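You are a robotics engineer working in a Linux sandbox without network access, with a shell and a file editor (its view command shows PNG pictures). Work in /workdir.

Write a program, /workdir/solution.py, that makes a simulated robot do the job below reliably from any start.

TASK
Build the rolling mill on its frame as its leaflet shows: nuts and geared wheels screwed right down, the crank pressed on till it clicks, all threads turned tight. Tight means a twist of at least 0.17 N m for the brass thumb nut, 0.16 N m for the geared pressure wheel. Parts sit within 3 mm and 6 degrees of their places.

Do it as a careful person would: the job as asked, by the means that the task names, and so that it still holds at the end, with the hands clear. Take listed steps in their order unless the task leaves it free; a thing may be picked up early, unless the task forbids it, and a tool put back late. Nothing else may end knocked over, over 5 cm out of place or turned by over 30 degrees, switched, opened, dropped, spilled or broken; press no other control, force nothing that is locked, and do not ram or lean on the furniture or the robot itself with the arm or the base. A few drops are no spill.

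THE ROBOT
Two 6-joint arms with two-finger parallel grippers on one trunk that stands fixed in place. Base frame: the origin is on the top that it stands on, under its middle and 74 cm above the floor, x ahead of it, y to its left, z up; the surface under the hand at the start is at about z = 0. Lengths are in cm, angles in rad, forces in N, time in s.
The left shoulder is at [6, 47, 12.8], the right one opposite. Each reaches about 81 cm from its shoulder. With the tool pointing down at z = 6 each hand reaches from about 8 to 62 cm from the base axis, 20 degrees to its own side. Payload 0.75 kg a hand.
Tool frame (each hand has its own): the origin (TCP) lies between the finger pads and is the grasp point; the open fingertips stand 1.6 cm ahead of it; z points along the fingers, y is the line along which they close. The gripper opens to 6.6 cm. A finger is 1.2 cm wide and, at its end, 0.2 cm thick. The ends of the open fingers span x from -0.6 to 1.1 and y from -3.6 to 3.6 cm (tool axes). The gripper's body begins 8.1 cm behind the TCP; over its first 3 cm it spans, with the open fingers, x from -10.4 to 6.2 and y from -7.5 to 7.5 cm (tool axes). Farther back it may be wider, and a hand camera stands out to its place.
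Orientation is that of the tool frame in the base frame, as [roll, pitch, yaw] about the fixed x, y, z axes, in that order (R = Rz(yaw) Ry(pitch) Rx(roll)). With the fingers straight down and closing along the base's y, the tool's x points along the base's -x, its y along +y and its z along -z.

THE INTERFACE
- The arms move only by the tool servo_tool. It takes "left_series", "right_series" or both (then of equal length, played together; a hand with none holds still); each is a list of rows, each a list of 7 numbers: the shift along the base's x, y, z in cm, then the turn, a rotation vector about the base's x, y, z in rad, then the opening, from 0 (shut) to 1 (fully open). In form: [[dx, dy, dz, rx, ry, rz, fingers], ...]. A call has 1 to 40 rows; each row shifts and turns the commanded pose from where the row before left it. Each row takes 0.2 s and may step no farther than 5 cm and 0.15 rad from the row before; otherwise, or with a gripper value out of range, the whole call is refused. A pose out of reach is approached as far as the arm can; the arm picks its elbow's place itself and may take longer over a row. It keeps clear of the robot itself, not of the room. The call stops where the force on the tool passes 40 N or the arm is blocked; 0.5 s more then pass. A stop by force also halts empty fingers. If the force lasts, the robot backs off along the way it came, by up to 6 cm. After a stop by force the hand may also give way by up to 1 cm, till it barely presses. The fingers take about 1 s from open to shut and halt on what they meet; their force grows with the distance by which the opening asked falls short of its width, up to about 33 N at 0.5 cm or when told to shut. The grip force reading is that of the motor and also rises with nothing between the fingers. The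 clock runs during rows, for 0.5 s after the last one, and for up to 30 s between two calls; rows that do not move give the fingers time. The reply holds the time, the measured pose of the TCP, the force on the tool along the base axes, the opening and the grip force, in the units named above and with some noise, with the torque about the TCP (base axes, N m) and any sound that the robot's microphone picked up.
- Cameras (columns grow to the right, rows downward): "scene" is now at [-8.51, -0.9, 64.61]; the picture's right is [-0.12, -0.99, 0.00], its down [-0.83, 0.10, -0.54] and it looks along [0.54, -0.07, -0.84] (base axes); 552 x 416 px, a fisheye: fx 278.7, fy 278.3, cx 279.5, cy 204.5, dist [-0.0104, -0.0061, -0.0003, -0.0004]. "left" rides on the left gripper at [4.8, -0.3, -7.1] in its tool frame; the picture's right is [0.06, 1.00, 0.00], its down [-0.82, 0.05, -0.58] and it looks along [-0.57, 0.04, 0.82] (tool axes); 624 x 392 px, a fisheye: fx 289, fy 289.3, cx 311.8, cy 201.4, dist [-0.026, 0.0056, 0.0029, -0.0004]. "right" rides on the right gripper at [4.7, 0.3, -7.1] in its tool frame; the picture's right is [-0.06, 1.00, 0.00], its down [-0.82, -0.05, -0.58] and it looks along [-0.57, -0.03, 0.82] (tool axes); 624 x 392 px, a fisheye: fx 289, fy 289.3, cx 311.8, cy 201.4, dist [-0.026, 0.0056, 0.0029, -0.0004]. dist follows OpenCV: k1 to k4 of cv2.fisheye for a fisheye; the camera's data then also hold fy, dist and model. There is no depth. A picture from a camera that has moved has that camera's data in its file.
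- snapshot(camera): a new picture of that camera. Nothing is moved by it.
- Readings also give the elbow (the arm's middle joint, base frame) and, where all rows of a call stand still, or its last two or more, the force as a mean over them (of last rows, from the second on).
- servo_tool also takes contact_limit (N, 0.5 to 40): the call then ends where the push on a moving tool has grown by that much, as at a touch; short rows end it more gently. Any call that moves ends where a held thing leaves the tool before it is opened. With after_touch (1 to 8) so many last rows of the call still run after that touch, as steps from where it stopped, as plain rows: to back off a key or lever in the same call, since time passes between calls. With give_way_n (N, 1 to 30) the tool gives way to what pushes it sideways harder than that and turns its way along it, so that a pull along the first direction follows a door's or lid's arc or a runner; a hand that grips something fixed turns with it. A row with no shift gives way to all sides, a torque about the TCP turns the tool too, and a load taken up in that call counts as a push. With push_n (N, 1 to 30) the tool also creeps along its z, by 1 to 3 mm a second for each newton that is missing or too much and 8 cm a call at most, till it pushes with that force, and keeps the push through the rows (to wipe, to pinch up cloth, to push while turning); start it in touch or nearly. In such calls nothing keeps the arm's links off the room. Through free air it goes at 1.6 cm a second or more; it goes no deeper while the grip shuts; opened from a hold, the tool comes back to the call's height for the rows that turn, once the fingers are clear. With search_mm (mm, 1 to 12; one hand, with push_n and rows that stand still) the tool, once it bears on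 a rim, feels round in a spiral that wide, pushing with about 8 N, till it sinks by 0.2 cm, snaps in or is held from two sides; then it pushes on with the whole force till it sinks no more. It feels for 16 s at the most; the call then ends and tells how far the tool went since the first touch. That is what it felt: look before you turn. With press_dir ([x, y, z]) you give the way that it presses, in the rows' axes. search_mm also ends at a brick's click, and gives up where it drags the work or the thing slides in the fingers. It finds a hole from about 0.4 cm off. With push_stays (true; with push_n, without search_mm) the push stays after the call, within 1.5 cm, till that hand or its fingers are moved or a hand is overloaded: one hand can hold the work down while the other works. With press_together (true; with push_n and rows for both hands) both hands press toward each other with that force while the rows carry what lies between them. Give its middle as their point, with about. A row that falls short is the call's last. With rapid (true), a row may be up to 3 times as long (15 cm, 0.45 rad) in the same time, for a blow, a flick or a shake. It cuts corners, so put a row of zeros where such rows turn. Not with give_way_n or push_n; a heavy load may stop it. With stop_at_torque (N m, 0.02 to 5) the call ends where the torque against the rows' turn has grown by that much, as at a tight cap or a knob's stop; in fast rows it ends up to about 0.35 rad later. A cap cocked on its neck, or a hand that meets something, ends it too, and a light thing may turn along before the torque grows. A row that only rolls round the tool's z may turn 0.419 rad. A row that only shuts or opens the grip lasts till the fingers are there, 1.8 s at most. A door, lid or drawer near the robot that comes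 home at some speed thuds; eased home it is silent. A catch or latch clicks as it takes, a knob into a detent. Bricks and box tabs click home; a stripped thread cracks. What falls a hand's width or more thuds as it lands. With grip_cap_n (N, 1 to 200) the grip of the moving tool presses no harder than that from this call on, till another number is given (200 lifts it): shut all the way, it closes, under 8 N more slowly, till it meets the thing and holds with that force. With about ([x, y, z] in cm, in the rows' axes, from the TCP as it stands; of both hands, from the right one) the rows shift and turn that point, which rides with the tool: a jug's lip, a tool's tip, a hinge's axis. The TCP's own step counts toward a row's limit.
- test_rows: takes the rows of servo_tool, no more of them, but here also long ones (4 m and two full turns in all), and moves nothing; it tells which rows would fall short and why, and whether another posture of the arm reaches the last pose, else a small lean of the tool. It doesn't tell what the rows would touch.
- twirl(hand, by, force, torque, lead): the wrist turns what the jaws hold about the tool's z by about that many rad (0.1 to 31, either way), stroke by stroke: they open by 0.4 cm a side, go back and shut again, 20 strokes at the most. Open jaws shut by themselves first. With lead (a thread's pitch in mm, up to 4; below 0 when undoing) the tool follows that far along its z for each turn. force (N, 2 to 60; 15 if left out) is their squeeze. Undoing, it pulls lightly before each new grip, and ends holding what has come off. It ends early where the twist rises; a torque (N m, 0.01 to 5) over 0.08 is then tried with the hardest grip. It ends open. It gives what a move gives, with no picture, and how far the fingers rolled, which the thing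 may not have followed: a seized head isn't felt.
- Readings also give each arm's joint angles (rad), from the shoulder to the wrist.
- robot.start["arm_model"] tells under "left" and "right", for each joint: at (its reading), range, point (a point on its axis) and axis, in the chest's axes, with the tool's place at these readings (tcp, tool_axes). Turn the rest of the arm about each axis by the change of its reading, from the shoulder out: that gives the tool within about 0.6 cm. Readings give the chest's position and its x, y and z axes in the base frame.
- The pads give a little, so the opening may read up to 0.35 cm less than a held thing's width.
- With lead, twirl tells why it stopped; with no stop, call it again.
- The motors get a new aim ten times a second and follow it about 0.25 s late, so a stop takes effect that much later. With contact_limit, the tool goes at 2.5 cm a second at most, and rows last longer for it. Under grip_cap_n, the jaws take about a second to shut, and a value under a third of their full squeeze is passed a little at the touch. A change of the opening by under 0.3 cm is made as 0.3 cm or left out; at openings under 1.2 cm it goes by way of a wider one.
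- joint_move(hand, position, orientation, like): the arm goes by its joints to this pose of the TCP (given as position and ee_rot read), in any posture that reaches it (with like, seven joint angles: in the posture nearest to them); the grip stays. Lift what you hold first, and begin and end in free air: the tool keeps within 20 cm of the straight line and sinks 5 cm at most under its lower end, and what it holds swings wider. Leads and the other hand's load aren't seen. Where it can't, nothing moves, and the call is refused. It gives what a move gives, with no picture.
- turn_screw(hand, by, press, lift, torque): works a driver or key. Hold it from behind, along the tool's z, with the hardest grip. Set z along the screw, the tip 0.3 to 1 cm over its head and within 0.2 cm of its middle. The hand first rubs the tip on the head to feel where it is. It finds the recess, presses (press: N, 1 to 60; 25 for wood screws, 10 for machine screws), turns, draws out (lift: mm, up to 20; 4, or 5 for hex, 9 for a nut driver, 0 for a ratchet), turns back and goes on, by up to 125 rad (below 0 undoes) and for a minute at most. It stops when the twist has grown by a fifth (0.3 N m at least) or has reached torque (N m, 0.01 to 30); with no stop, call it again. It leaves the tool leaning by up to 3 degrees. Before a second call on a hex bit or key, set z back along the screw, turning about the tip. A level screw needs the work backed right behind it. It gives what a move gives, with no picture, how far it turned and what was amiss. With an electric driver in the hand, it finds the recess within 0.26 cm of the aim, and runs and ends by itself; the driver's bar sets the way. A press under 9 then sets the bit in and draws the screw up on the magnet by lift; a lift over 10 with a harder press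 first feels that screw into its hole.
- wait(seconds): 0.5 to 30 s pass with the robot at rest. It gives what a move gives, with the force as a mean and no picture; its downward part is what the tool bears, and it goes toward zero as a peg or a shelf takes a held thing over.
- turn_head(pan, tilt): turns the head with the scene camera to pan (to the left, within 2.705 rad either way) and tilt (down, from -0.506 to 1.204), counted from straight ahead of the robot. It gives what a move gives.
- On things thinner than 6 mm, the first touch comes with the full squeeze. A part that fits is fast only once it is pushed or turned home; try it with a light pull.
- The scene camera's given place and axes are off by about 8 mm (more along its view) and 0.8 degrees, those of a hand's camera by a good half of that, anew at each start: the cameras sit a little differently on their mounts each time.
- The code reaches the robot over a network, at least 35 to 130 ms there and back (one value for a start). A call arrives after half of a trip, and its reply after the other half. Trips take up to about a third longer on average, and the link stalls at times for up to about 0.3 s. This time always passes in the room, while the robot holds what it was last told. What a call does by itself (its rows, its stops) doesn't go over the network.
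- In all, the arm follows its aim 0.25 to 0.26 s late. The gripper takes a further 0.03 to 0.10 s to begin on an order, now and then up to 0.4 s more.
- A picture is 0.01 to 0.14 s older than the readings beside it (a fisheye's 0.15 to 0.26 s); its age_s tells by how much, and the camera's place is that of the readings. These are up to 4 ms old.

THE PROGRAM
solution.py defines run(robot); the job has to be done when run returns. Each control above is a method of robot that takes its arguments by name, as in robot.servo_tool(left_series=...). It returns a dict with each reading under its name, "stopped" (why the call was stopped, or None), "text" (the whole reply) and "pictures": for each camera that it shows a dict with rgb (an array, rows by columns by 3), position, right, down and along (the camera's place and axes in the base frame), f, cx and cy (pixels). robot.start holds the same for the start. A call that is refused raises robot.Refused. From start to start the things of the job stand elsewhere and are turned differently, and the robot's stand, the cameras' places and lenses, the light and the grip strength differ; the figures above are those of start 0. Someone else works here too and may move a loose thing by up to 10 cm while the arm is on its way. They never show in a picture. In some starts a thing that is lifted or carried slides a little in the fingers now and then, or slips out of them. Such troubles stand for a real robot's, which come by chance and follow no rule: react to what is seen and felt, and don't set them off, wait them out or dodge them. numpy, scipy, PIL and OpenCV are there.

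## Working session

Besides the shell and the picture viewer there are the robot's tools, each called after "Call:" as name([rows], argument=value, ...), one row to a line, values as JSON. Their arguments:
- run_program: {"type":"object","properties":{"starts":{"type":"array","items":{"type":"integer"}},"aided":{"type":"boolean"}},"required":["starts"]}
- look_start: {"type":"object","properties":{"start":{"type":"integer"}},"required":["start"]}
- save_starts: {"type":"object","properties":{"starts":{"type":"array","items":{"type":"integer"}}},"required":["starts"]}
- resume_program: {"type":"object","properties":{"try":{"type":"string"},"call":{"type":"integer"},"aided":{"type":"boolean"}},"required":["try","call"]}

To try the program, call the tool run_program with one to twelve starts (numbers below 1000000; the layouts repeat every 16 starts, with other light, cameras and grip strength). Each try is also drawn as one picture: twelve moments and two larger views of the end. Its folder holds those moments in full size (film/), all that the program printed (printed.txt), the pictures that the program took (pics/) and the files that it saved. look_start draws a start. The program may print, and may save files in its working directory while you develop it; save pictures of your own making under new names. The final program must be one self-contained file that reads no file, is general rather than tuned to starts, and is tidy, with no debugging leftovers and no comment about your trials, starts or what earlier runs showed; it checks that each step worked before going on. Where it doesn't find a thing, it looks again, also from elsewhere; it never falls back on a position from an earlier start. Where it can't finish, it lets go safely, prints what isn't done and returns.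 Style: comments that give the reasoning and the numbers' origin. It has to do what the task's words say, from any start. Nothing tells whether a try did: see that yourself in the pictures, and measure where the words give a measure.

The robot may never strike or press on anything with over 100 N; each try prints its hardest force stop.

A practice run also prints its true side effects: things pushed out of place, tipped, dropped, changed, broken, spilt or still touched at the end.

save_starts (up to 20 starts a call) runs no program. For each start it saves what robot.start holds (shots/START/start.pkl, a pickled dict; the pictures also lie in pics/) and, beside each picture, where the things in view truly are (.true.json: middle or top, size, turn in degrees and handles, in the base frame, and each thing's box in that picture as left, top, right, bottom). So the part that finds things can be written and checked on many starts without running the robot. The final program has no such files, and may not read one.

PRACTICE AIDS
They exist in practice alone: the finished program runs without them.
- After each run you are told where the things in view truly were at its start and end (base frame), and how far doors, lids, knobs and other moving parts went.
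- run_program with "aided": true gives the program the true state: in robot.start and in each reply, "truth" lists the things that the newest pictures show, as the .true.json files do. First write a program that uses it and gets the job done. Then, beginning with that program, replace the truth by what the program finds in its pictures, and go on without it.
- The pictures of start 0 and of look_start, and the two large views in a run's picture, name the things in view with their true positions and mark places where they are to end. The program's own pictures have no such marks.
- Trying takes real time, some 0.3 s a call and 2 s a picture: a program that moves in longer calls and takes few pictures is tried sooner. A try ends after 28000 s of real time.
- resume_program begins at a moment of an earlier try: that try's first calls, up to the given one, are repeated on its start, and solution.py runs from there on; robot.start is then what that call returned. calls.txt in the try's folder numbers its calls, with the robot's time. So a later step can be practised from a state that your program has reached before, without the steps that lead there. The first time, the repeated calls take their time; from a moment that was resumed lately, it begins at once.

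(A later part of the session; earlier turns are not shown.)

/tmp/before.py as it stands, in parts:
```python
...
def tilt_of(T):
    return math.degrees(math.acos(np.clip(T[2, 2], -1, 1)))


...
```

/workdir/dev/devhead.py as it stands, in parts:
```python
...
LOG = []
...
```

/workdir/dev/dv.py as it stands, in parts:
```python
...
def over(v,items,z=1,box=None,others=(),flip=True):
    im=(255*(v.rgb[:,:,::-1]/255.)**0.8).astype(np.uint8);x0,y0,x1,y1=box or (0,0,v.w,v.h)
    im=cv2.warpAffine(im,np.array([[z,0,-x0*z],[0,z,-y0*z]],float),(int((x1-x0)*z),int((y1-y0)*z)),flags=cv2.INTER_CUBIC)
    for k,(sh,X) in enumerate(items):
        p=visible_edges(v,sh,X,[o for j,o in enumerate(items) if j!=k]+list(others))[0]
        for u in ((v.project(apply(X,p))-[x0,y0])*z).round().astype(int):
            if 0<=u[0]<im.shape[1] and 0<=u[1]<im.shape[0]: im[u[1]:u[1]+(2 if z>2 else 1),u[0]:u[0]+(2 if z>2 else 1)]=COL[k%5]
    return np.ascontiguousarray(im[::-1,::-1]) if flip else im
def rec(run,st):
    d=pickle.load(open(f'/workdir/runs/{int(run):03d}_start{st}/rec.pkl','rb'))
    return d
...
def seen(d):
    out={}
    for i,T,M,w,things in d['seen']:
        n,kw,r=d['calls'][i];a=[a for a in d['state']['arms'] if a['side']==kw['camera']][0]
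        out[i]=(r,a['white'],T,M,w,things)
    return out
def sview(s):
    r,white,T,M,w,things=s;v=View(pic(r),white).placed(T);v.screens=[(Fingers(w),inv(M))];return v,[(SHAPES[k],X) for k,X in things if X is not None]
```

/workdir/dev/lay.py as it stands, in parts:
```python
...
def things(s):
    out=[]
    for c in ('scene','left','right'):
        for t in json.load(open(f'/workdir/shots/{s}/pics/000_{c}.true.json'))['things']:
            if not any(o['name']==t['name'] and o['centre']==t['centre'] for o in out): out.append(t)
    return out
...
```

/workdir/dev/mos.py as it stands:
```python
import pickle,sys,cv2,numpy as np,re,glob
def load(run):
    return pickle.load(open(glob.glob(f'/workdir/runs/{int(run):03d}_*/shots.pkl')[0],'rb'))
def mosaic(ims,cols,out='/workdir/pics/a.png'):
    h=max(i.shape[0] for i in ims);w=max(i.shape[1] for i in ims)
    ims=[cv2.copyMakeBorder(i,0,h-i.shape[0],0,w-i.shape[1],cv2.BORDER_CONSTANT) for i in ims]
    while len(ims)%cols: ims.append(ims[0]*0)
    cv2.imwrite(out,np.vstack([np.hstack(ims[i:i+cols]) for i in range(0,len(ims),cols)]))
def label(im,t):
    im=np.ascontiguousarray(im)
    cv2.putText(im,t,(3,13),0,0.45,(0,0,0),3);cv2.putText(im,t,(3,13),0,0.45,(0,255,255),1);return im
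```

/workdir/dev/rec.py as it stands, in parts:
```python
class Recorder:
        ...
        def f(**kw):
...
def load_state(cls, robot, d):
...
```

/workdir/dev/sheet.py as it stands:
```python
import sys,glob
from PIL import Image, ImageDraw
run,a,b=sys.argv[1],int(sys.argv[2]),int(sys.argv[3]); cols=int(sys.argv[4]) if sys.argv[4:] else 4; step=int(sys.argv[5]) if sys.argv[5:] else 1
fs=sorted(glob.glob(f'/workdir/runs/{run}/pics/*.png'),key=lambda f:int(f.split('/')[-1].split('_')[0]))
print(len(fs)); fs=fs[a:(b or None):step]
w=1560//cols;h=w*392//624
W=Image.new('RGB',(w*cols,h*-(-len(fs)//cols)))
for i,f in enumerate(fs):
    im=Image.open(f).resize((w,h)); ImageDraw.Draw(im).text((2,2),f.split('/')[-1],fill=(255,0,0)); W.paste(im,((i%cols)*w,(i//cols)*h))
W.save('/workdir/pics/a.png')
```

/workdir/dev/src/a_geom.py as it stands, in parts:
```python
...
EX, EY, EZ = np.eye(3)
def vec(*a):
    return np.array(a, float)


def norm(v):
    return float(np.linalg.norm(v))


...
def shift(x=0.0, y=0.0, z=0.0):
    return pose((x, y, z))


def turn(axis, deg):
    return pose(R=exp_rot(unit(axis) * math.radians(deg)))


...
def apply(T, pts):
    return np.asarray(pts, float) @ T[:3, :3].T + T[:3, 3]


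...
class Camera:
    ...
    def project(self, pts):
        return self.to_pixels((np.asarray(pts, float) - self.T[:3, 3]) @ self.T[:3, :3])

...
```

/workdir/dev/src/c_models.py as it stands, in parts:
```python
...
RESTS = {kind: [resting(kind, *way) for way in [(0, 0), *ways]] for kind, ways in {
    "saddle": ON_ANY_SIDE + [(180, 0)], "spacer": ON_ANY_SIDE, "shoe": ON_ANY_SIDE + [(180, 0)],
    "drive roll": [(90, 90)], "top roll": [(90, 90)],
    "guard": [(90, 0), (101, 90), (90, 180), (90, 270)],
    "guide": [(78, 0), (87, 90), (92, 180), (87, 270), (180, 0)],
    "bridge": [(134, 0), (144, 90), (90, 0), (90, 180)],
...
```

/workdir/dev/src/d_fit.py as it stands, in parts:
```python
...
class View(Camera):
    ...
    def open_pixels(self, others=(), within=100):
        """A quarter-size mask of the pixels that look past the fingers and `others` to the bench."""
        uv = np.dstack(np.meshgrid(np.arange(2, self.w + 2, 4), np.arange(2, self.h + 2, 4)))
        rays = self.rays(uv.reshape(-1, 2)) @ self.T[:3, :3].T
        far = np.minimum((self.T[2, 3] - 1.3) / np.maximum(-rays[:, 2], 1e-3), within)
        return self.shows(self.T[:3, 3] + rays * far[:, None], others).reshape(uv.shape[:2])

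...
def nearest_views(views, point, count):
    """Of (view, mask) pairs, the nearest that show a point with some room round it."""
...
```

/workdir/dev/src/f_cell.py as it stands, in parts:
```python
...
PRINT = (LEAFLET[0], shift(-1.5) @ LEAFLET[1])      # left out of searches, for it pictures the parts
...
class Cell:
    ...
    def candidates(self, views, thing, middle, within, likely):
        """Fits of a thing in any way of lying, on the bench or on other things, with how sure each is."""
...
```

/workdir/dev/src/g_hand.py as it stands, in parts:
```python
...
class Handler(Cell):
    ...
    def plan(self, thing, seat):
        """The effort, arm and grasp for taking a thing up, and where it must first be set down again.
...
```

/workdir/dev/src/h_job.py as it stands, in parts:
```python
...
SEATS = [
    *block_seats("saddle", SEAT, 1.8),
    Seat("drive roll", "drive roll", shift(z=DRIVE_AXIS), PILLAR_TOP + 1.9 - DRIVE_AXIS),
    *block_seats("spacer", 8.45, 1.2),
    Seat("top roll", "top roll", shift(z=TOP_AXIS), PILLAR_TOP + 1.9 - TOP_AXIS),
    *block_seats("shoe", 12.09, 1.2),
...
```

```bash
cd /workdir/dev; cat > t114.py <<'E'
from dv import *
d=rec(36,207);j=load_state(Job,None,d['state'])
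for t in j.things:
    if not t.fitted: print(t.kind,t.X is not None and (t.middle,round(tilt_of(t.X))),len(t.missed_at))
d=rec(36,201)
for i,(n,kw,r) in enumerate(d['calls']):
    if r.get('heard') or (r.get('stopped') and 'torque' not in r['stopped'] and 'grew' not in r['stopped']): print(i,r.get('time_s'),str(r.get('stopped'))[:70],r.get('heard'),r.get('left_position'),r.get('right_position'))
E
python t114.py | cut -c1-190; f(){ grep -v "^frame\|^go \|snap\|^held\|^find\|^steer\|^spun\|^tight\|  held\|  fits\|anew\|^pick\|^lifted" ../runs/036_start$1/log.txt | sed -n "/===== $2/,/$3/p" | cut -c1-$4 | sed 's/\([ [(-]\)0\./\1./g' | head -$5; }; f 207 "gear side wheel 1" "crank side" 140 30 | grep -v "^plan\|^grip"; echo; f 206 "feed guide 1" "bridge 0" 170 12;  python sheet.py 036_start201 100 124 4 2
```

```text
frame (array([-1.51,  0.65,  8.53]), 0) 0
cradle (array([-3.61, 20.8 ,  1.39]), 0) 0
tee (array([ 12.41, -25.16,   6.41]), 0) 0
crank (array([ -1.69, -31.2 ,   2.69]), 0) 0
holder (array([ 12.39, -25.15,   1.34]), 0) 0
wheel (array([-4.39,  1.91, 11.8 ]), 64) 1
65 117.9 None thud [42.17, 14.36, 27.96] [25.9, -38.22, 32.75]
90 169.0 stopped in row 11 (left hand): the force on the tool changed by as muc None [32.5, -0.72, 8.92] [25.9, -38.23, 32.76]
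508 943.0 None thud [25.68, 38.08, 32.95] [32.19, -2.99, 22.41]
551 1025.9 None thud [19.9, 1.42, 16.65] [25.75, -37.92, 32.88]
591 1121.3 None thud [26.84, 3.7, 19.4] [25.87, -38.19, 32.84]
636 1213.1 stopped in row 4 (left hand): the force on the tool passed its limit a None [20.94, 7.03, 5.64] [25.83, -38.26, 32.89]
1056 1943.2 None thud [25.84, 38.0, 33.02] [39.06, -5.16, 29.96]
1081 1988.6 stopped in row 3 (right hand): the force on the tool changed by as muc None [25.9, 38.38, 32.85] [31.52, 3.14, 24.92]
1082 1989.8 stopped in row 3 (right hand): the force on the tool changed by as muc None [25.9, 38.38, 32.86] [31.54, 3.18, 23.86]
1083 1991.0 stopped in row 3 (right hand): the force on the tool changed by as muc None [25.9, 38.38, 32.86] [31.52, 3.16, 23.14]
1154 2107.5 None snap [25.92, 38.37, 32.85] [32.79, -6.54, 8.42]
===== gear side wheel 1 1162.80 700
LOST wheel 707 16
fetch gear side wheel right lean .02 [.   .   5.15] [ 6.81 -7.9   .01] tilt .02 relay (array([-16.1 ,  -3.43,   .  ]), .0)
locate wheel .52 .87 241.50 [-.07 -.01 -.01] .16
locate wheel .53 .83 245.00 [ .02 -.02  .03] .19
DROP at row 0 of 30
TROUBLE the wheel slipped out of the fingers
===== gear side wheel 2 1197.70 716
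LOST wheel 723 16
CLOSE [-.94  3.6  17.42] .85 1
fetch gear side wheel right lean 45.07 [.  .  2.8] [  3.24 -16.     5.88] tilt 179.90 relay (array([-13.96, -13.55,   2.83]), 90.0)
locate wheel .32 .84 256.50 [-.02 -.19  .07] .34
locate wheel .35 .81 283.00 [ .   -.02  .01] .21
fetch gear side wheel left lean 45.00 [.   .   5.15] [-13.96 -13.55   2.83] tilt 90.00 relay (array([-16.11,   .57,   .  ]), .0)
locate wheel .18 .81 243.00 [ .7   .9  -.08] 7.33
TROUBLE the wheel is not where it was
===== gear side wheel 3 1274.90 745
#746 servo_tool t=1278.2 stopped in row 10 (left hand): the force on the tool passed its limit at 40 N (the readings are from after the stop
LOST wheel 754 16
fetch gear side wheel right lean 15.71 [.  .  4.9] [-10.38 -11.94   .32] tilt 63.04 relay (array([-22.25,  -1.33,   .49]), 63.0)

===== feed guide 1 491.50 305
LOST guide 312 16
plan feed guide picks 15 ends 13 both 0
fetch feed guide left lean 22.78 [.  .  4.6] [-19.82  -1.72   2.64] tilt 90.25 relay (array([ -6.73, -14.9 ,   .  ]), .0)
locate guide .63 .93 281.50 [ .04 -.02 -.08] .27
locate guide .51 .93 243.00 [ .06  .01 -.02] .27
grip 2.16 2.18 33.50
plan feed guide picks 26 ends 13 both 8
fetch feed guide left lean 11.25 [-.3  .   9.1] [ -6.73 -14.9    .  ] tilt .00 relay False
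TROUBLE the left arm has no clear way
===== feed guide 2 533.60 327
plan feed guide picks 26 ends 13 both 8
266
```

View /workdir/pics/a.png

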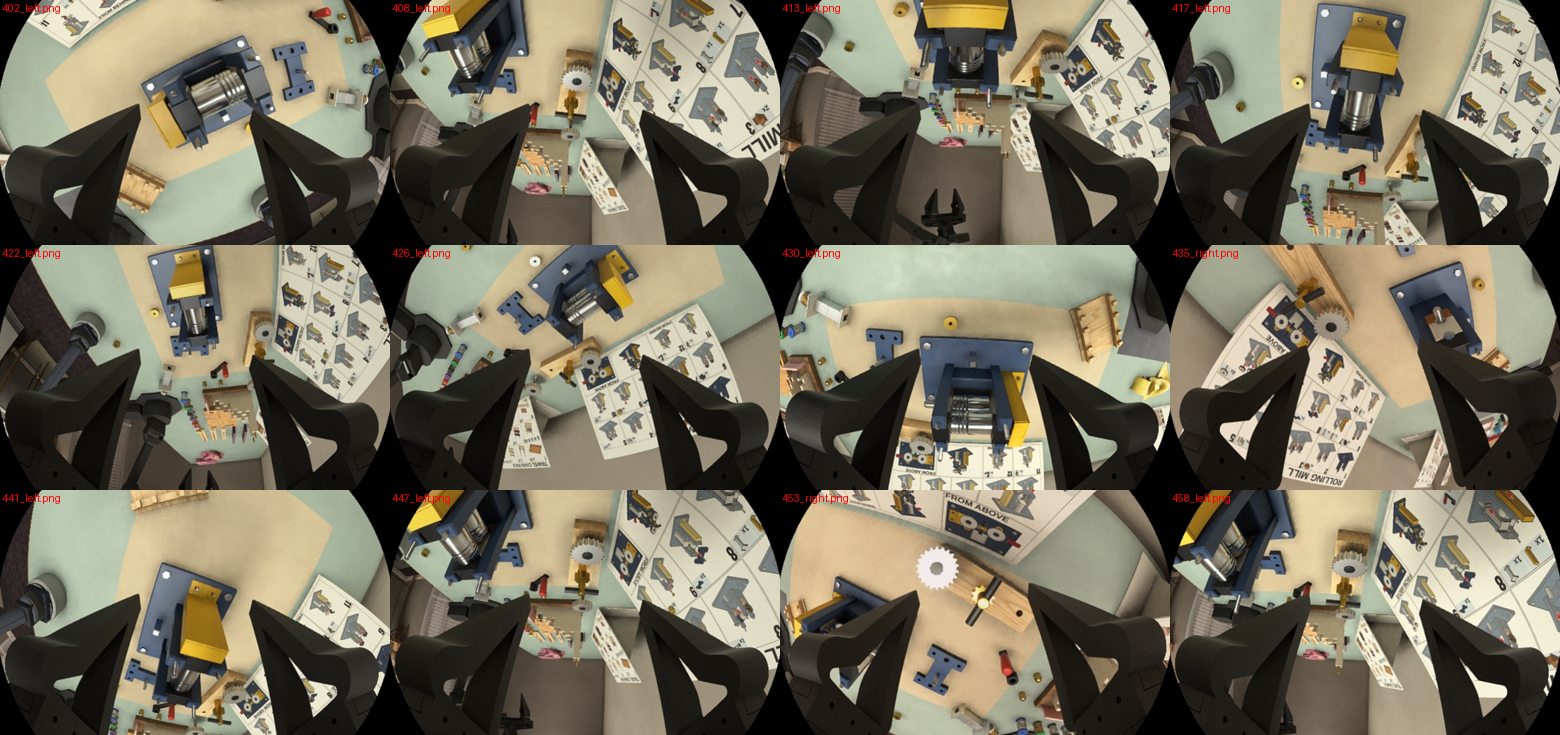

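```bash
cd /workdir/dev; cat > t115.py <<'E'
from dv import *
import a_geom, f_cell; a_geom.ECHO=False
def case(st,call):
    d=rec(36,st);S=seen(d)
    ti,idx,last,within,likely,state=[l for l in d['lost'] if l[1][-1]==call][0]
    j=load_state(Job,None,state);return j,j.things[ti],[(v,v.open_pixels([PRINT])) for v in (sview(S[i])[0] for i in idx)],last,within,likely,S
def show(t,fits,n=3):
    print(*[f"{fits[f]:.2f} {apply(f.X,t.shape.middle).round(1)} t{tilt_of(f.X):.0f} n{f.count:.0f};" for f in sorted(fits,key=fits.get,reverse=True)[:n]])
if __name__=='__main__':
    ims=[]
    j,t,views,last,within,likely,S=case(207,722)
    p=vec(6.8,-7.9,3)
    print(last,[round(norm(v.T[:3,3]-p)) for v,_ in nearest_views(views,p+2.8*EZ,4)])
    for v,_ in views:
        u=v.project(p);ims.append(over(v,[(t.shape,shift(6.8,-7.9))],2,(u[0]-70,u[1]-60,u[0]+70,u[1]+60))[:239,:279])
    for st,call in ((202,98),(205,796)):
        j,t,views,last,within,likely,S=case(st,call)
        show(t,j.candidates(views,t,last,within,[]))
        old=RESTS[t.kind]
        tip=[turn(a,g)@r for r in old for a in (EX,EY) for g in (-30,30)]
        RESTS[t.kind]=[shift(z=-apply(R,t.shape.p)[:,2].min())@R for R in tip]
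        t0=time.time();fits=j.candidates(views,t,last,within,[]);show(t,fits);print(time.time()-t0);RESTS[t.kind]=old
        t.X=max(fits,key=fits.get).X;pl=j.plan(t,[s for s in SEATS if s.kind==t.kind][-1]);print(LOG[-1],pl and pl[0])
        for v,_ in views:
            u=v.project(t.middle);ims.append(over(v,[(t.shape,t.X)],1.4,(u[0]-100,u[1]-86,u[0]+100,u[1]+86))[:239,:279])
    mosaic(ims,3)
E
python t115.py | cut -c1-200
```

```text
[  7.33 -11.91   3.51] [29, 30, 31]
0.73 [-12.4   8.1   7.3] t108 n82; 0.72 [0.2 9.9 2.9] t0 n740; 0.64 [ 0.7 10.   7.6] t85 n528;
0.98 [-12.6   8.8   7.1] t60 n102; 0.94 [11. -7. 13.] t65 n174; 0.91 [10.7 -6.7 13.6] t90 n144;
3.9815478324890137
plan drive roll picks 14 ends 2 both 0 14.696909854638704
1.30 [ 17.  -24.5   5.3] t0 n528; 1.14 [ 17.1 -24.6   5.4] t2 n540; 0.85 [ 16.9 -24.4  10.2] t180 n526;
2.18 [ 17.5 -25.6   5.5] t24 n565; 2.13 [ 17.5 -25.6   5.5] t24 n582; 2.02 [ 17.6 -25.6   5.5] t25 n576;
5.364335536956787
plan crank side wheel picks 41 ends 12 both 4 5.6211151130159305
```

View /workdir/pics/a.png

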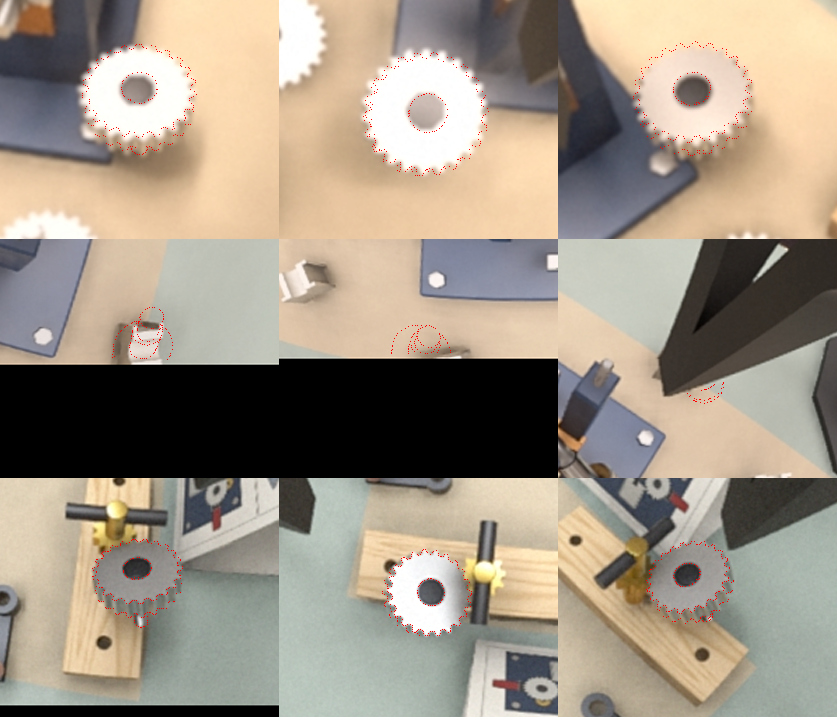

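```bash
cd /workdir/dev; ls; wc -l src/*; cat src/f_cell.py
```

```text
ba.py
ba5c.pkl
base0.py
build.py
cl.py
devhead.py
dv.py
e40.py
e41.py
e42.py
e43.py
e44.py
e45.py
e46.py
ed.py
fake.py
final_v1.py
final_v2.py
final_v3.py
frames.pkl
kin0.py
lay.py
lg
lint.py
m109.png
m109b.png
mk.py
mkd.py
mos.py
photo_base.py
pm.py
rec.py
sag.pkl
sh.py
sheet.py
show.py
src
src_bak_019
src_bak_025
src_bak_027
src_bak_032
st.py
sv.pkl
sv.py
t1.py
t10.py
t109.py
t11.py
t110.py
t111.py
t112.py
t113.py
t114.py
t115.py
t12.py
t13.py
t14.py
t15.py
t16.py
t17.py
t18.py
t19.py
t2.py
t20.py
t21.py
t22.py
t23.py
t24.py
t25.py
t26.py
t27.py
t28.py
t29.py
t3.py
t30.py
t31.py
t32.py
t33.py
t34.py
t35.py
t36.py
t4.py
t40.py
t41.py
t42.py
t43.py
t44.py
t5.py
t50.py
t51.py
t52.py
t53.py
t54.py
t55.py
t56.py
t57.py
t58.py
t59.py
t6.py
t60.py
t61.py
t62.py
t63.py
t64.py
t7.py
t8.py
t9.py
tt.py
v109.pkl
x_drop.py
x_fine.py
x_job.py
x_s2.py
x_survey.py
zoom.py
   205 src/a_geom.py
   208 src/b_shape.py
   195 src/c_models.py
   367 src/d_fit.py
   312 src/e_arm.py
   347 src/f_cell.py
   316 src/g_hand.py
   341 src/h_job.py
  2291 total
from e_arm import *  # DEV
# ------------------------------------------------------------------------------------------------
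# The workplace: what lies where, and how an arm gets about in it.
# ------------------------------------------------------------------------------------------------
# What is looked for: how many there are, at what height they stand, and the least quality of a fit
# that counts as a find (about half of a perfect view's).  Plain, bright things are looked for last,
# when the places of all others can be left out.
KIT = {"guard": (1, 0, 0.25), "tee": (1, 2.78, 0.25), "bridge": (1, 0, 0.22), "crank": (1, 0, 0.2),
       "rolls": (1, 0, 0.13), "holder": (1, 0, 0.27), "shoe": (2, 0, 0.2), "spacer": (2, 0, 0.2),
       "saddle": (2, 0, 0.2), "nut": (2, 0, 0.27), "wheel": (2, 0.2, 0.15), "guide": (1, 0, 0.2)}

# Room that the hands keep out of: the leaflet, which leans back behind the mat, and the next job
# along the bench, with its stepped rack, its own leaflet and the small things in front of it.
LEAFLET = (Shape([box(0, 9, -21.5, 21, 0, 31, "white")], gap=3), shift(20.3) @ turn(EY, 31))
PRINT = (LEAFLET[0], shift(-1.5) @ LEAFLET[1])      # left out of searches, for it pictures the parts
KEEP_OUT = [(LEAFLET[0].prisms, LEAFLET[1]),
            ([box(-5.5, 5, -52, -41.5, 0, 9, None), box(5, 12, -52, -41.5, 0, 14, None),
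              box(11.5, 15.3, -50, -42, 0, 22, None), box(19, 45, -90, -45, 0, 28, None),
              box(-16, 5, -60, -35, 0, 4, None)], np.eye(4))]
ROBOT_FEET = ([rod(6.5, 0, 8, None, -2, 0), rod(5, 0, 70, None, -3.5, 0)]
              + [rod(10, 0, 9, None, 6, s * 47) for s in SIGNS])

# The left hand's first pictures (the right hand's are mirrored): the point looked at, the bearing of
# the look, the fingers' lean out of the vertical, and the distance.  The close ones are for the frame.
SURVEY = [((-3, 24, 0), -90, 5, 38), ((-15, 12, 0), -125, 5, 37), ((0, 0, 8), -100, 15, 26), ((0, 0, 8), -55, 38, 30),
          ((5, 10, 0), -15, 12, 38), ((14, 22, 0), -65, 0, 37), ((12, 2, 0), -100, 5, 38)]
VIEW_CHANGES = sorted(itertools.product((0, 10, -10, 20, 30, 40), (0, 20, -20, 45, -45, 80, -80), (1, 1.15, 1.35, 1.7)),
                      key=lambda c: (c[0] / 15) ** 2 + (c[1] / 35) ** 2 + (c[2] - 1) ** 2 * 25)
HOLD_DOUBT = doubt(0.2, 0.08, 0.2, 1.5, 5, 1.5)
SLIP_DOUBTS = doubt(0.5, 0.03, 0.7, 0.5, 3, 0.5), doubt(0.3, 0.03, 0.3, 0.5, 12, 0.5)      # sliding, pivoting
LEAST_QUALITY = {piece: least for kind, (_, _, least) in KIT.items()
                 for piece in (IN_CRADLE if kind == "rolls" else [kind])}
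LYING_DOUBT = doubt(0.5, 0.5, 0.2, 0.4, 0.4, 5)
TRAVEL_GAP = 2.2        # the soft arm may be a good centimetre off its path; one more to spare


def all_below(height):
    """Room to keep out of while something of that height may stand anywhere."""
    return [([box(-99, 99, -99, 99, -99, height, None)], np.eye(4))]


UNKNOWN = all_below(STUD_TOP)       # nothing loose is taller


def toward_frame(point):
    """The bearing from a point to the frame: a look that way shows both."""
    return math.degrees(math.atan2(-point[1], -point[0]))


def surest(fits):
    """Of fits with their sureness, the best that counts as a find; one that shows few edges comes cheap."""
    return max((fit for fit in fits if fits[fit] > 1), key=lambda fit: fits[fit] * math.sqrt(fit.count), default=None)


class Thing:
    """Something on the bench at X (None: not known). In a hand, `hold` is its pose in the tool's axes."""

    def __init__(self, kind, X=None):
        self.kind, self.shape, self.X, self.hold, self.fitted = kind, SHAPES[kind], X, None, False
        self.arm, self.grasp, self.clearness, self.missed_at, self.failed = None, None, 0.0, [], []

    @property
    def middle(self):
        return apply(self.X, self.shape.middle)

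    def lose(self):
        self.missed_at.append(self.middle)
        self.X = None


class Cell:
    def __init__(self, robot):
        self.robot, self.arms = robot, [Arm(robot, side) for side in ("left", "right")]
        self.base = inv(self.see_frame())
        for arm in self.arms:
            arm.base = arm.told_base = self.base
        self.things = [Thing("frame", np.eye(4))] + [Thing(kind) for kind in IN_CRADLE] + [
            Thing(kind) for kind, (count, _, _) in KIT.items() for _ in range(count) if kind != "rolls"]
        self.parked = set()

    def see_frame(self):
        """The frame's pose in the robot's axes; if need be, seen with the hands aside and the head turned."""
        picture = self.robot.start["pictures"]["scene"]
        for pan in (None, 0.0, 0.35, -0.35):
            if pan is not None:
                for arm in self.arms:
                    arm.follow(arm.paced([self.rest_posture(arm)], 0.5))
                self.robot.turn_head(pan=pan, tilt=1.0)
                picture = self.robot.snapshot(camera="scene")["pictures"]["scene"]
            fit = find_frame(View(picture, bench_colour(picture["rgb"])))
            if fit:
                return flat(*fit.X[:2, 3], yaw_of(fit.X))
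        raise Missing("the mill's frame is not to be seen")

    def placed(self, *but):
        """(shape, pose) of all known things but those."""
        return [(t.shape, t.X) for t in self.things if t.X is not None and t not in but]

    def room(self, *but, beside=None, more=()):
        """What there is to keep clear of, without those things; with the arm `beside`, if given."""
        placed = [(shape.bulk, X) for shape, X in self.placed(*but)] + KEEP_OUT + [(ROBOT_FEET, self.base), *more]
        if beside:
            links = link_poses(beside.side, beside.q + beside.zeros)
            placed += [([box(-10.4, 6.2, -7.5, 7.5, -22, TIP, None)], beside.base @ links[6]),
                       ([box(-4, 4, -4, 4, -3, FOREARM + 3, None)], beside.base @ links[2])]
        return Room(placed)

    def other(self, arm):
        return self.arms[arm is self.arms[0]]

    # ---- getting about ----

    def go(self, arm, goal, more=()):
        """Takes an arm to a posture through free air, with the other arm out of the way."""
        if not np.array_equal(goal, self.rest_posture(arm)):
            self.park(self.other(arm), more)
        self.parked.discard(arm)
        room = self.room(arm.held, beside=self.other(arm), more=more)
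        for pace in (1, 0.35):      # friction alone can pass for a force of 40 N on a stretched arm
            way = self.find_way(arm, room, goal, 0.25) or self.find_way(arm, room, goal, 0.05)
            if not way:
                raise Trouble(f"the {arm.side} arm has no clear way")
            stopped = arm.follow(arm.paced(way, pace))["stopped"]
            if not stopped:
                return
        raise Trouble(f"the {arm.side} arm was {stopped}")

    @staticmethod
    def find_way(arm, room, goal, slope):
        """The corners of a short, clear way. Near its ends, the gap need only grow by `slope`."""
        ends, load = np.array([arm.q, goal]), arm.held and (arm.held.shape, arm.held.hold)
        end_gaps, end_places = arm.gaps(room, ends, load=load), forward(arm.side, ends)[:, :3, 3]

        def are_clear(postures):
            way = np.linalg.norm(forward(arm.side, postures)[:, None, :3, 3] - end_places, axis=2)
            return arm.gaps(room, postures, load=load) > np.minimum((end_gaps + slope * way).min(1), TRAVEL_GAP) - 0.2

        @functools.cache
        def is_open(i, j):
            count = 3 + int(np.abs((nodes[j] - nodes[i]) * (45, 45, 35, 20, 20, 10)).max() / 1.5)
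            postures = np.linspace(nodes[i], nodes[j], count)
            return are_clear(postures[1::5]).all() and are_clear(postures).all()

        vias = [arm.raised(q, up, aside) for q in (*ends, ends.mean(0)) for up in (4, 9, 15, 22)
                for aside in ((0, 0), (7, 0), (-7, 0), (0, 7), (0, -7))]
        vias = np.array([q for q in [*vias, *(arm.raised(ends.mean(0), 12) + 0.3 * SCATTER[:40])]
                         if arm.slack(q) > -0.1])
        nodes = np.vstack([ends, vias[are_clear(vias)]])
        lengths = np.linalg.norm((nodes[:, None] - nodes) * (3, 3, 2, 1.5, 1.5, 1), axis=2) + 0.25
        while True:     # only the legs of the way that is shortest so far are checked
            before, way = dijkstra(lengths, indices=0, return_predecessors=True)[1], [1]
            if before[1] < 0:
                return None
            while way[0]:
                way.insert(0, int(before[way[0]]))
            blocked = next((leg for leg in zip(way, way[1:]) if not is_open(*sorted(leg))), None)
            if blocked is None:
                log("go", arm.side, slope, len(way), is_open.cache_info().currsize, arm.tool(goal)[:3, 3])  # DEV
                return list(nodes[way[1:]])
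            lengths[blocked] = lengths[blocked[::-1]] = math.inf

    @staticmethod
    def rest_posture(arm):
        return inverse(arm.side, shift(26, 38 * arm.sign, 33) @ turn(EZ, -50 * arm.sign) @ turn(EY, -8) @ DOWN)

    def park(self, arm, more=()):
        if arm not in self.parked:
            self.go(arm, self.rest_posture(arm), more)
            self.parked.add(arm)

    # ---- looking ----

    def look(self, arm):
        """A new picture from a hand, placed by the frame where enough of that shows."""
        view, thing = arm.picture(), arm.held
        if thing:
            self.see_held(arm, view)
            view.screens.append((thing.shape, inv(arm.mount) @ thing.hold))
        before = arm.mount
        view = arm.place_by_frame(view, self.placed(self.things[0], thing)) or view.placed(arm.tool() @ arm.mount)
        if thing:
            thing.hold = arm.mount @ inv(before) @ thing.hold
            thing.X = arm.tool() @ thing.hold
        SEEN.append((len(self.robot.calls) - 1, view.T, arm.mount, arm.width, [(t.kind, t.X) for t in self.things]))  # DEV
        return view

    def see_held(self, arm, view):
        """Measures how a thing sits in the fingers. The pads leave it free to slide and to pivot."""
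        thing, tool = arm.held, arm.tool()
        X, pads, others = tool @ thing.hold, tool @ shift(PAD_X, 0, 1), self.placed(thing)
        fit = Fit([view], thing.shape, X, HOLD_DOUBT, others, pads, reach=14)
        if fit.edges < max(0.3, 0.8 * thing.clearness):
            masked = [(view, view.open_pixels(others, within=11))]
            guesses = [guess for cover in SLIP_DOUBTS for guess in seek(masked, thing.kind, X, cover, pads, 4)[::8]]
            fits = [Fit([view], thing.shape, guess, HOLD_DOUBT, others, pads, reach=9) for guess in guesses]
            log("  held alternatives", fit.edges, *(f.edges for f in fits))  # DEV
            fit = max([fit] + [f for f in fits if f.evidence > 1.1 * fit.evidence], key=lambda f: f.evidence)
        log("held", thing.kind, fit.edges, fit.colour, fit.count, untwist(inv(pads) @ fit.X @ inv(X) @ pads) * DEG)  # DEV
        thing.hold, thing.clearness = inv(tool) @ fit.X, fit.edges

    def aim(self, arm, target, bearing, lean, distance, more=()):
        """Brings a hand's camera to look at a point, as nearly in that way as it can; False if not."""
        room = self.room(arm.held, more=more)
        for more_lean, aside, farther in VIEW_CHANGES:
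            R = turn(EZ, bearing + aside) @ turn(EY, -lean - more_lean) @ DOWN
            # The point is put 15 degrees off the picture's middle, away from the fingers.
            q = arm.joints(pose(target - apply(R @ arm.mount, distance * farther * vec(0, -0.26, 0.97))) @ R)
            if q is not None and arm.gaps(room, q)[0] > TRAVEL_GAP + 0.3:
                self.go(arm, q, more)
                return True
        return False

    def free_spots(self, but=()):
        """The spots on the bench, in front of the leaflet, where a loose thing could stand."""
        spots = grid(-38, 34, -42, 46, 0.6)
        on_bench = ((apply(inv(self.base), spots)[:, 0] > -8)
                    & (spots[:, 0] < np.where(np.abs(spots[:, 1]) < 21, 20, 34)))
        return spots[on_bench & (self.room(*but).gaps(spots + 0.9 * EZ) > 0.85)]

    def survey(self):
        """Pictures from all round with each hand, to calibrate the arms and to find the parts."""
        views = []
        for arm in self.arms[::-1]:
            own = []
            for (x, y, z), bearing, lean, distance in SURVEY:
                if self.aim(arm, vec(x, y * arm.sign, z), bearing * arm.sign, lean, distance, UNKNOWN):
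                    own.append(arm.picture())
            views += self.calibrate(arm, own)
        self.find_parts(views)
        for x, y in itertools.product((-22, 14), (26, 0, -26)):
            arm = self.arms[int(y + inv(self.base)[1, 3] < 0)]
            if any(t.X is None for t in self.things) and self.aim(arm, vec(x, y, 0), -60 * arm.sign, -10, 33, UNKNOWN):
                views.append(self.look(arm))
                self.find_parts(views)

    @staticmethod
    def calibrate(arm, views):
        arm.white = set_white(views)
        arm.place_by_fingers(views)
        for view in sorted(views, key=lambda v: norm(v.T[:3, 3])):
            arm.place_by_frame(view, ())
        views = [arm.place_by_frame(view, ()) or view.placed(arm.tool(view.q) @ arm.mount) for view in views]
        if len(arm.sightings) < 4:
            raise Trouble(f"the {arm.side} camera can't make out the frame")
        arm.white = set_white(views)
        return views

    def find_parts(self, views):
        """Looks in the views for each thing whose place is not known, standing as it was laid out."""
        masked = [(view, view.open_pixels([(SHAPES["frame"], np.eye(4)), PRINT])) for view in views]
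        for tries, (kind, (_, height, least)) in itertools.product((9, 50), KIT.items()):
            pieces = IN_CRADLE if kind == "rolls" else {kind: np.eye(4)}
            if all(t.X is not None for t in self.things if t.kind in pieces):
                continue
            holder = [t for t in self.things if t.kind == "holder" and height > 0]
            guesses = search(masked, kind, shift(z=height), self.free_spots(holder), tries)[:3 + tries // 9]
            cover = doubt(0.5, 0.5, 0.3 if kind == "wheel" else 0.1, 0.2, 0.2, 5)
            fits = [Fit([view for view, _ in near], SHAPES[kind], X, cover, self.placed()) for _, X, near in guesses]
            log("find", kind, *(f"{g[0]:.2f}/{f.quality:.2f}({f.X[0, 3]:.0f},{f.X[1, 3]:.0f})" for g, f in zip(guesses, fits)))  # DEV
            for fit in sorted(fits, key=lambda f: -f.quality):
                twice = any(norm(t.X[:2, 3] - fit.X[:2, 3]) < 2.2
                            for t in self.things if t.kind == kind and t.X is not None)
                for piece, X in pieces.items():
                    missing = [t for t in self.things if t.kind == piece and t.X is None]
                    if missing and fit.quality > least and not twice:
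                        missing[0].X = fit.X @ X

    def view_of(self, target, bearing, distance, more):
        """A list with one (view, mask) pair of a point, from the nearer hand; empty if none can look there."""
        for arm in sorted(self.arms, key=lambda arm: norm(apply(arm.base, SHOULDER[arm.side]) - target)):
            arm.opening = FULL_OPENING
            if self.aim(arm, target, bearing, -5, distance, more):
                view = self.look(arm)
                return [(view, view.open_pixels([PRINT]))]
        return []

    def find_again(self, thing, likely=()):
        """Looks for a thing that was moved or has fallen: round where it was last, then all over.

        `likely` are poses to try besides those in which it can lie on something level."""
        last, views, checked = thing.missed_at[-1] * (1, 1, 0.3) if thing.missed_at else np.zeros(3), [], []
        rounds = [(16, [(last, toward_frame(last) + aside, 28) for aside in (0, 70, -70)]),
                  (26, [(last + apply(turn(EZ, a), -13 * EX), a, 26) for a in range(0, 360, 72)]),
                  (99, [(vec(x, y, 0), math.copysign(60, -y), 33) for y in (-30, -10, 10, 30) for x in (-20, -2, 16)])]
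        for within, looks in rounds:
            for look in looks:
                views += self.view_of(*look, UNKNOWN)
            # What it stood in may have been moved with it.
            for stand in self.things:
                if stand.kind in ("cradle", "holder") and stand.X is not None and norm(stand.middle - last) < 10:
                    fit = surest(self.candidates(views, stand, stand.middle, 12, [stand.X]))
                    stand.X = fit.X if fit else stand.X
            log("LOST", thing.kind, len(self.robot.calls), within)  # DEV
            LOST.append((self.things.index(thing), [s[0] for s in SEEN[-len(views):]], last, within, likely, dump_state(self)))  # DEV
            fits = self.candidates(views, thing, last, within, likely)
            fit = surest(fits) or self.look_closer(thing, fits, checked, len(checked) + 2 + within // 25)
            if fit:
                thing.X = fit.X
                return
        raise Missing(f"the {thing.kind} is nowhere to be seen")

    def look_closer(self, thing, fits, checked, most):
        """From afar a small thing fits poorly, so the likeliest places get a close look, from two sides."""
        size = 2 * thing.shape.radius
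        for fit in sorted(fits, key=fits.get, reverse=True):
            place, views = apply(fit.X, thing.shape.middle), []
            if fits[fit] > 0.35 and len(checked) < most and all(norm(place - other) > 3 for other in checked):
                checked.append(place)
                for aside in (0, 70):
                    views += self.view_of(place, toward_frame(place) + aside, 13 + size, all_below(size))
                    log("CLOSE", place, fits[fit], len(views))  # DEV
                    if found := surest(self.candidates(views, thing, place, math.ceil(size / 2), [fit.X])):
                        return found
        return None

    def candidates(self, views, thing, middle, within, likely):
        """Fits of a thing in any way of lying, on the bench or on other things, with how sure each is."""
        kind, shape, room, others = thing.kind, thing.shape, self.room(thing), self.placed(thing)

        def is_buried(X):
            return (room.gaps(apply(X, shape.skin - 0.3 * shape.skin_normal)) < -0.1).mean() > 0.3

        def sureness(fit):
            """1 just does for a find. It is less where little shows, or where a close look has missed it."""
            misses = sum(norm(apply(fit.X, shape.middle) - place) < 2 for place in thing.missed_at)
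            return fit.quality / LEAST_QUALITY[kind] * min(fit.count / 130, 1) * 0.85 ** misses

        spots = grid(-40, 34, -46, 50, 0.6)
        distances = np.linalg.norm((spots - middle)[:, :2], axis=1)
        spots = spots[distances < distances.min() + within]
        tops, things = spots.copy(), Room([(other.prisms, X) for other, X in others])
        for z in np.arange(0.3, 21, 0.5):
            tops[things.gaps(spots + z * EZ) < 0, 2] = z + 0.25
        spots = np.vstack([spots[tops[:, 2] < (3.2 if kind == "wheel" else 0.1)], tops[tops[:, 2] > 0]])
        guesses = sorted((guess for rest in RESTS[kind] for guess in search(views, kind, rest, spots, 6 + within // 4)
                          if not is_buried(guess[1])), key=lambda guess: -guess[0])[:6 + within // 12]
        fits = []
        for _, X, near in guesses + [(0, X, nearest_views(views, X[:3, 3], 3)) for X in likely]:
            pictures, about = [view for view, _ in near], X @ pose(shape.middle)
            if near:
                # It may also lean on something. That has to fit better, as it has more freedom.
                cover = doubt(0.3, 0.3, 0.3, 12, 0.1 if "roll" in kind else 12, 12)
                leaning = seek(near[:3], kind, X, cover, about, 2)[0]
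                fits += [(1, Fit(pictures, shape, X, LYING_DOUBT, others)),
                         (0.87, Fit(pictures, shape, leaning, cover / 4, others, about))]
        log("  fits", *(f"{w * sureness(f):.2f}({f.X[0, 3]:.0f},{f.X[1, 3]:.0f},{f.X[2, 3]:.0f} t{tilt_of(f.X):.0f} n{f.count:.0f})" for w, f in sorted(fits, key=lambda p: -p[0] * sureness(p[1]))[:7]))  # DEV
        return {fit: weight * sureness(fit) for weight, fit in fits if not is_buried(fit.X)}
```

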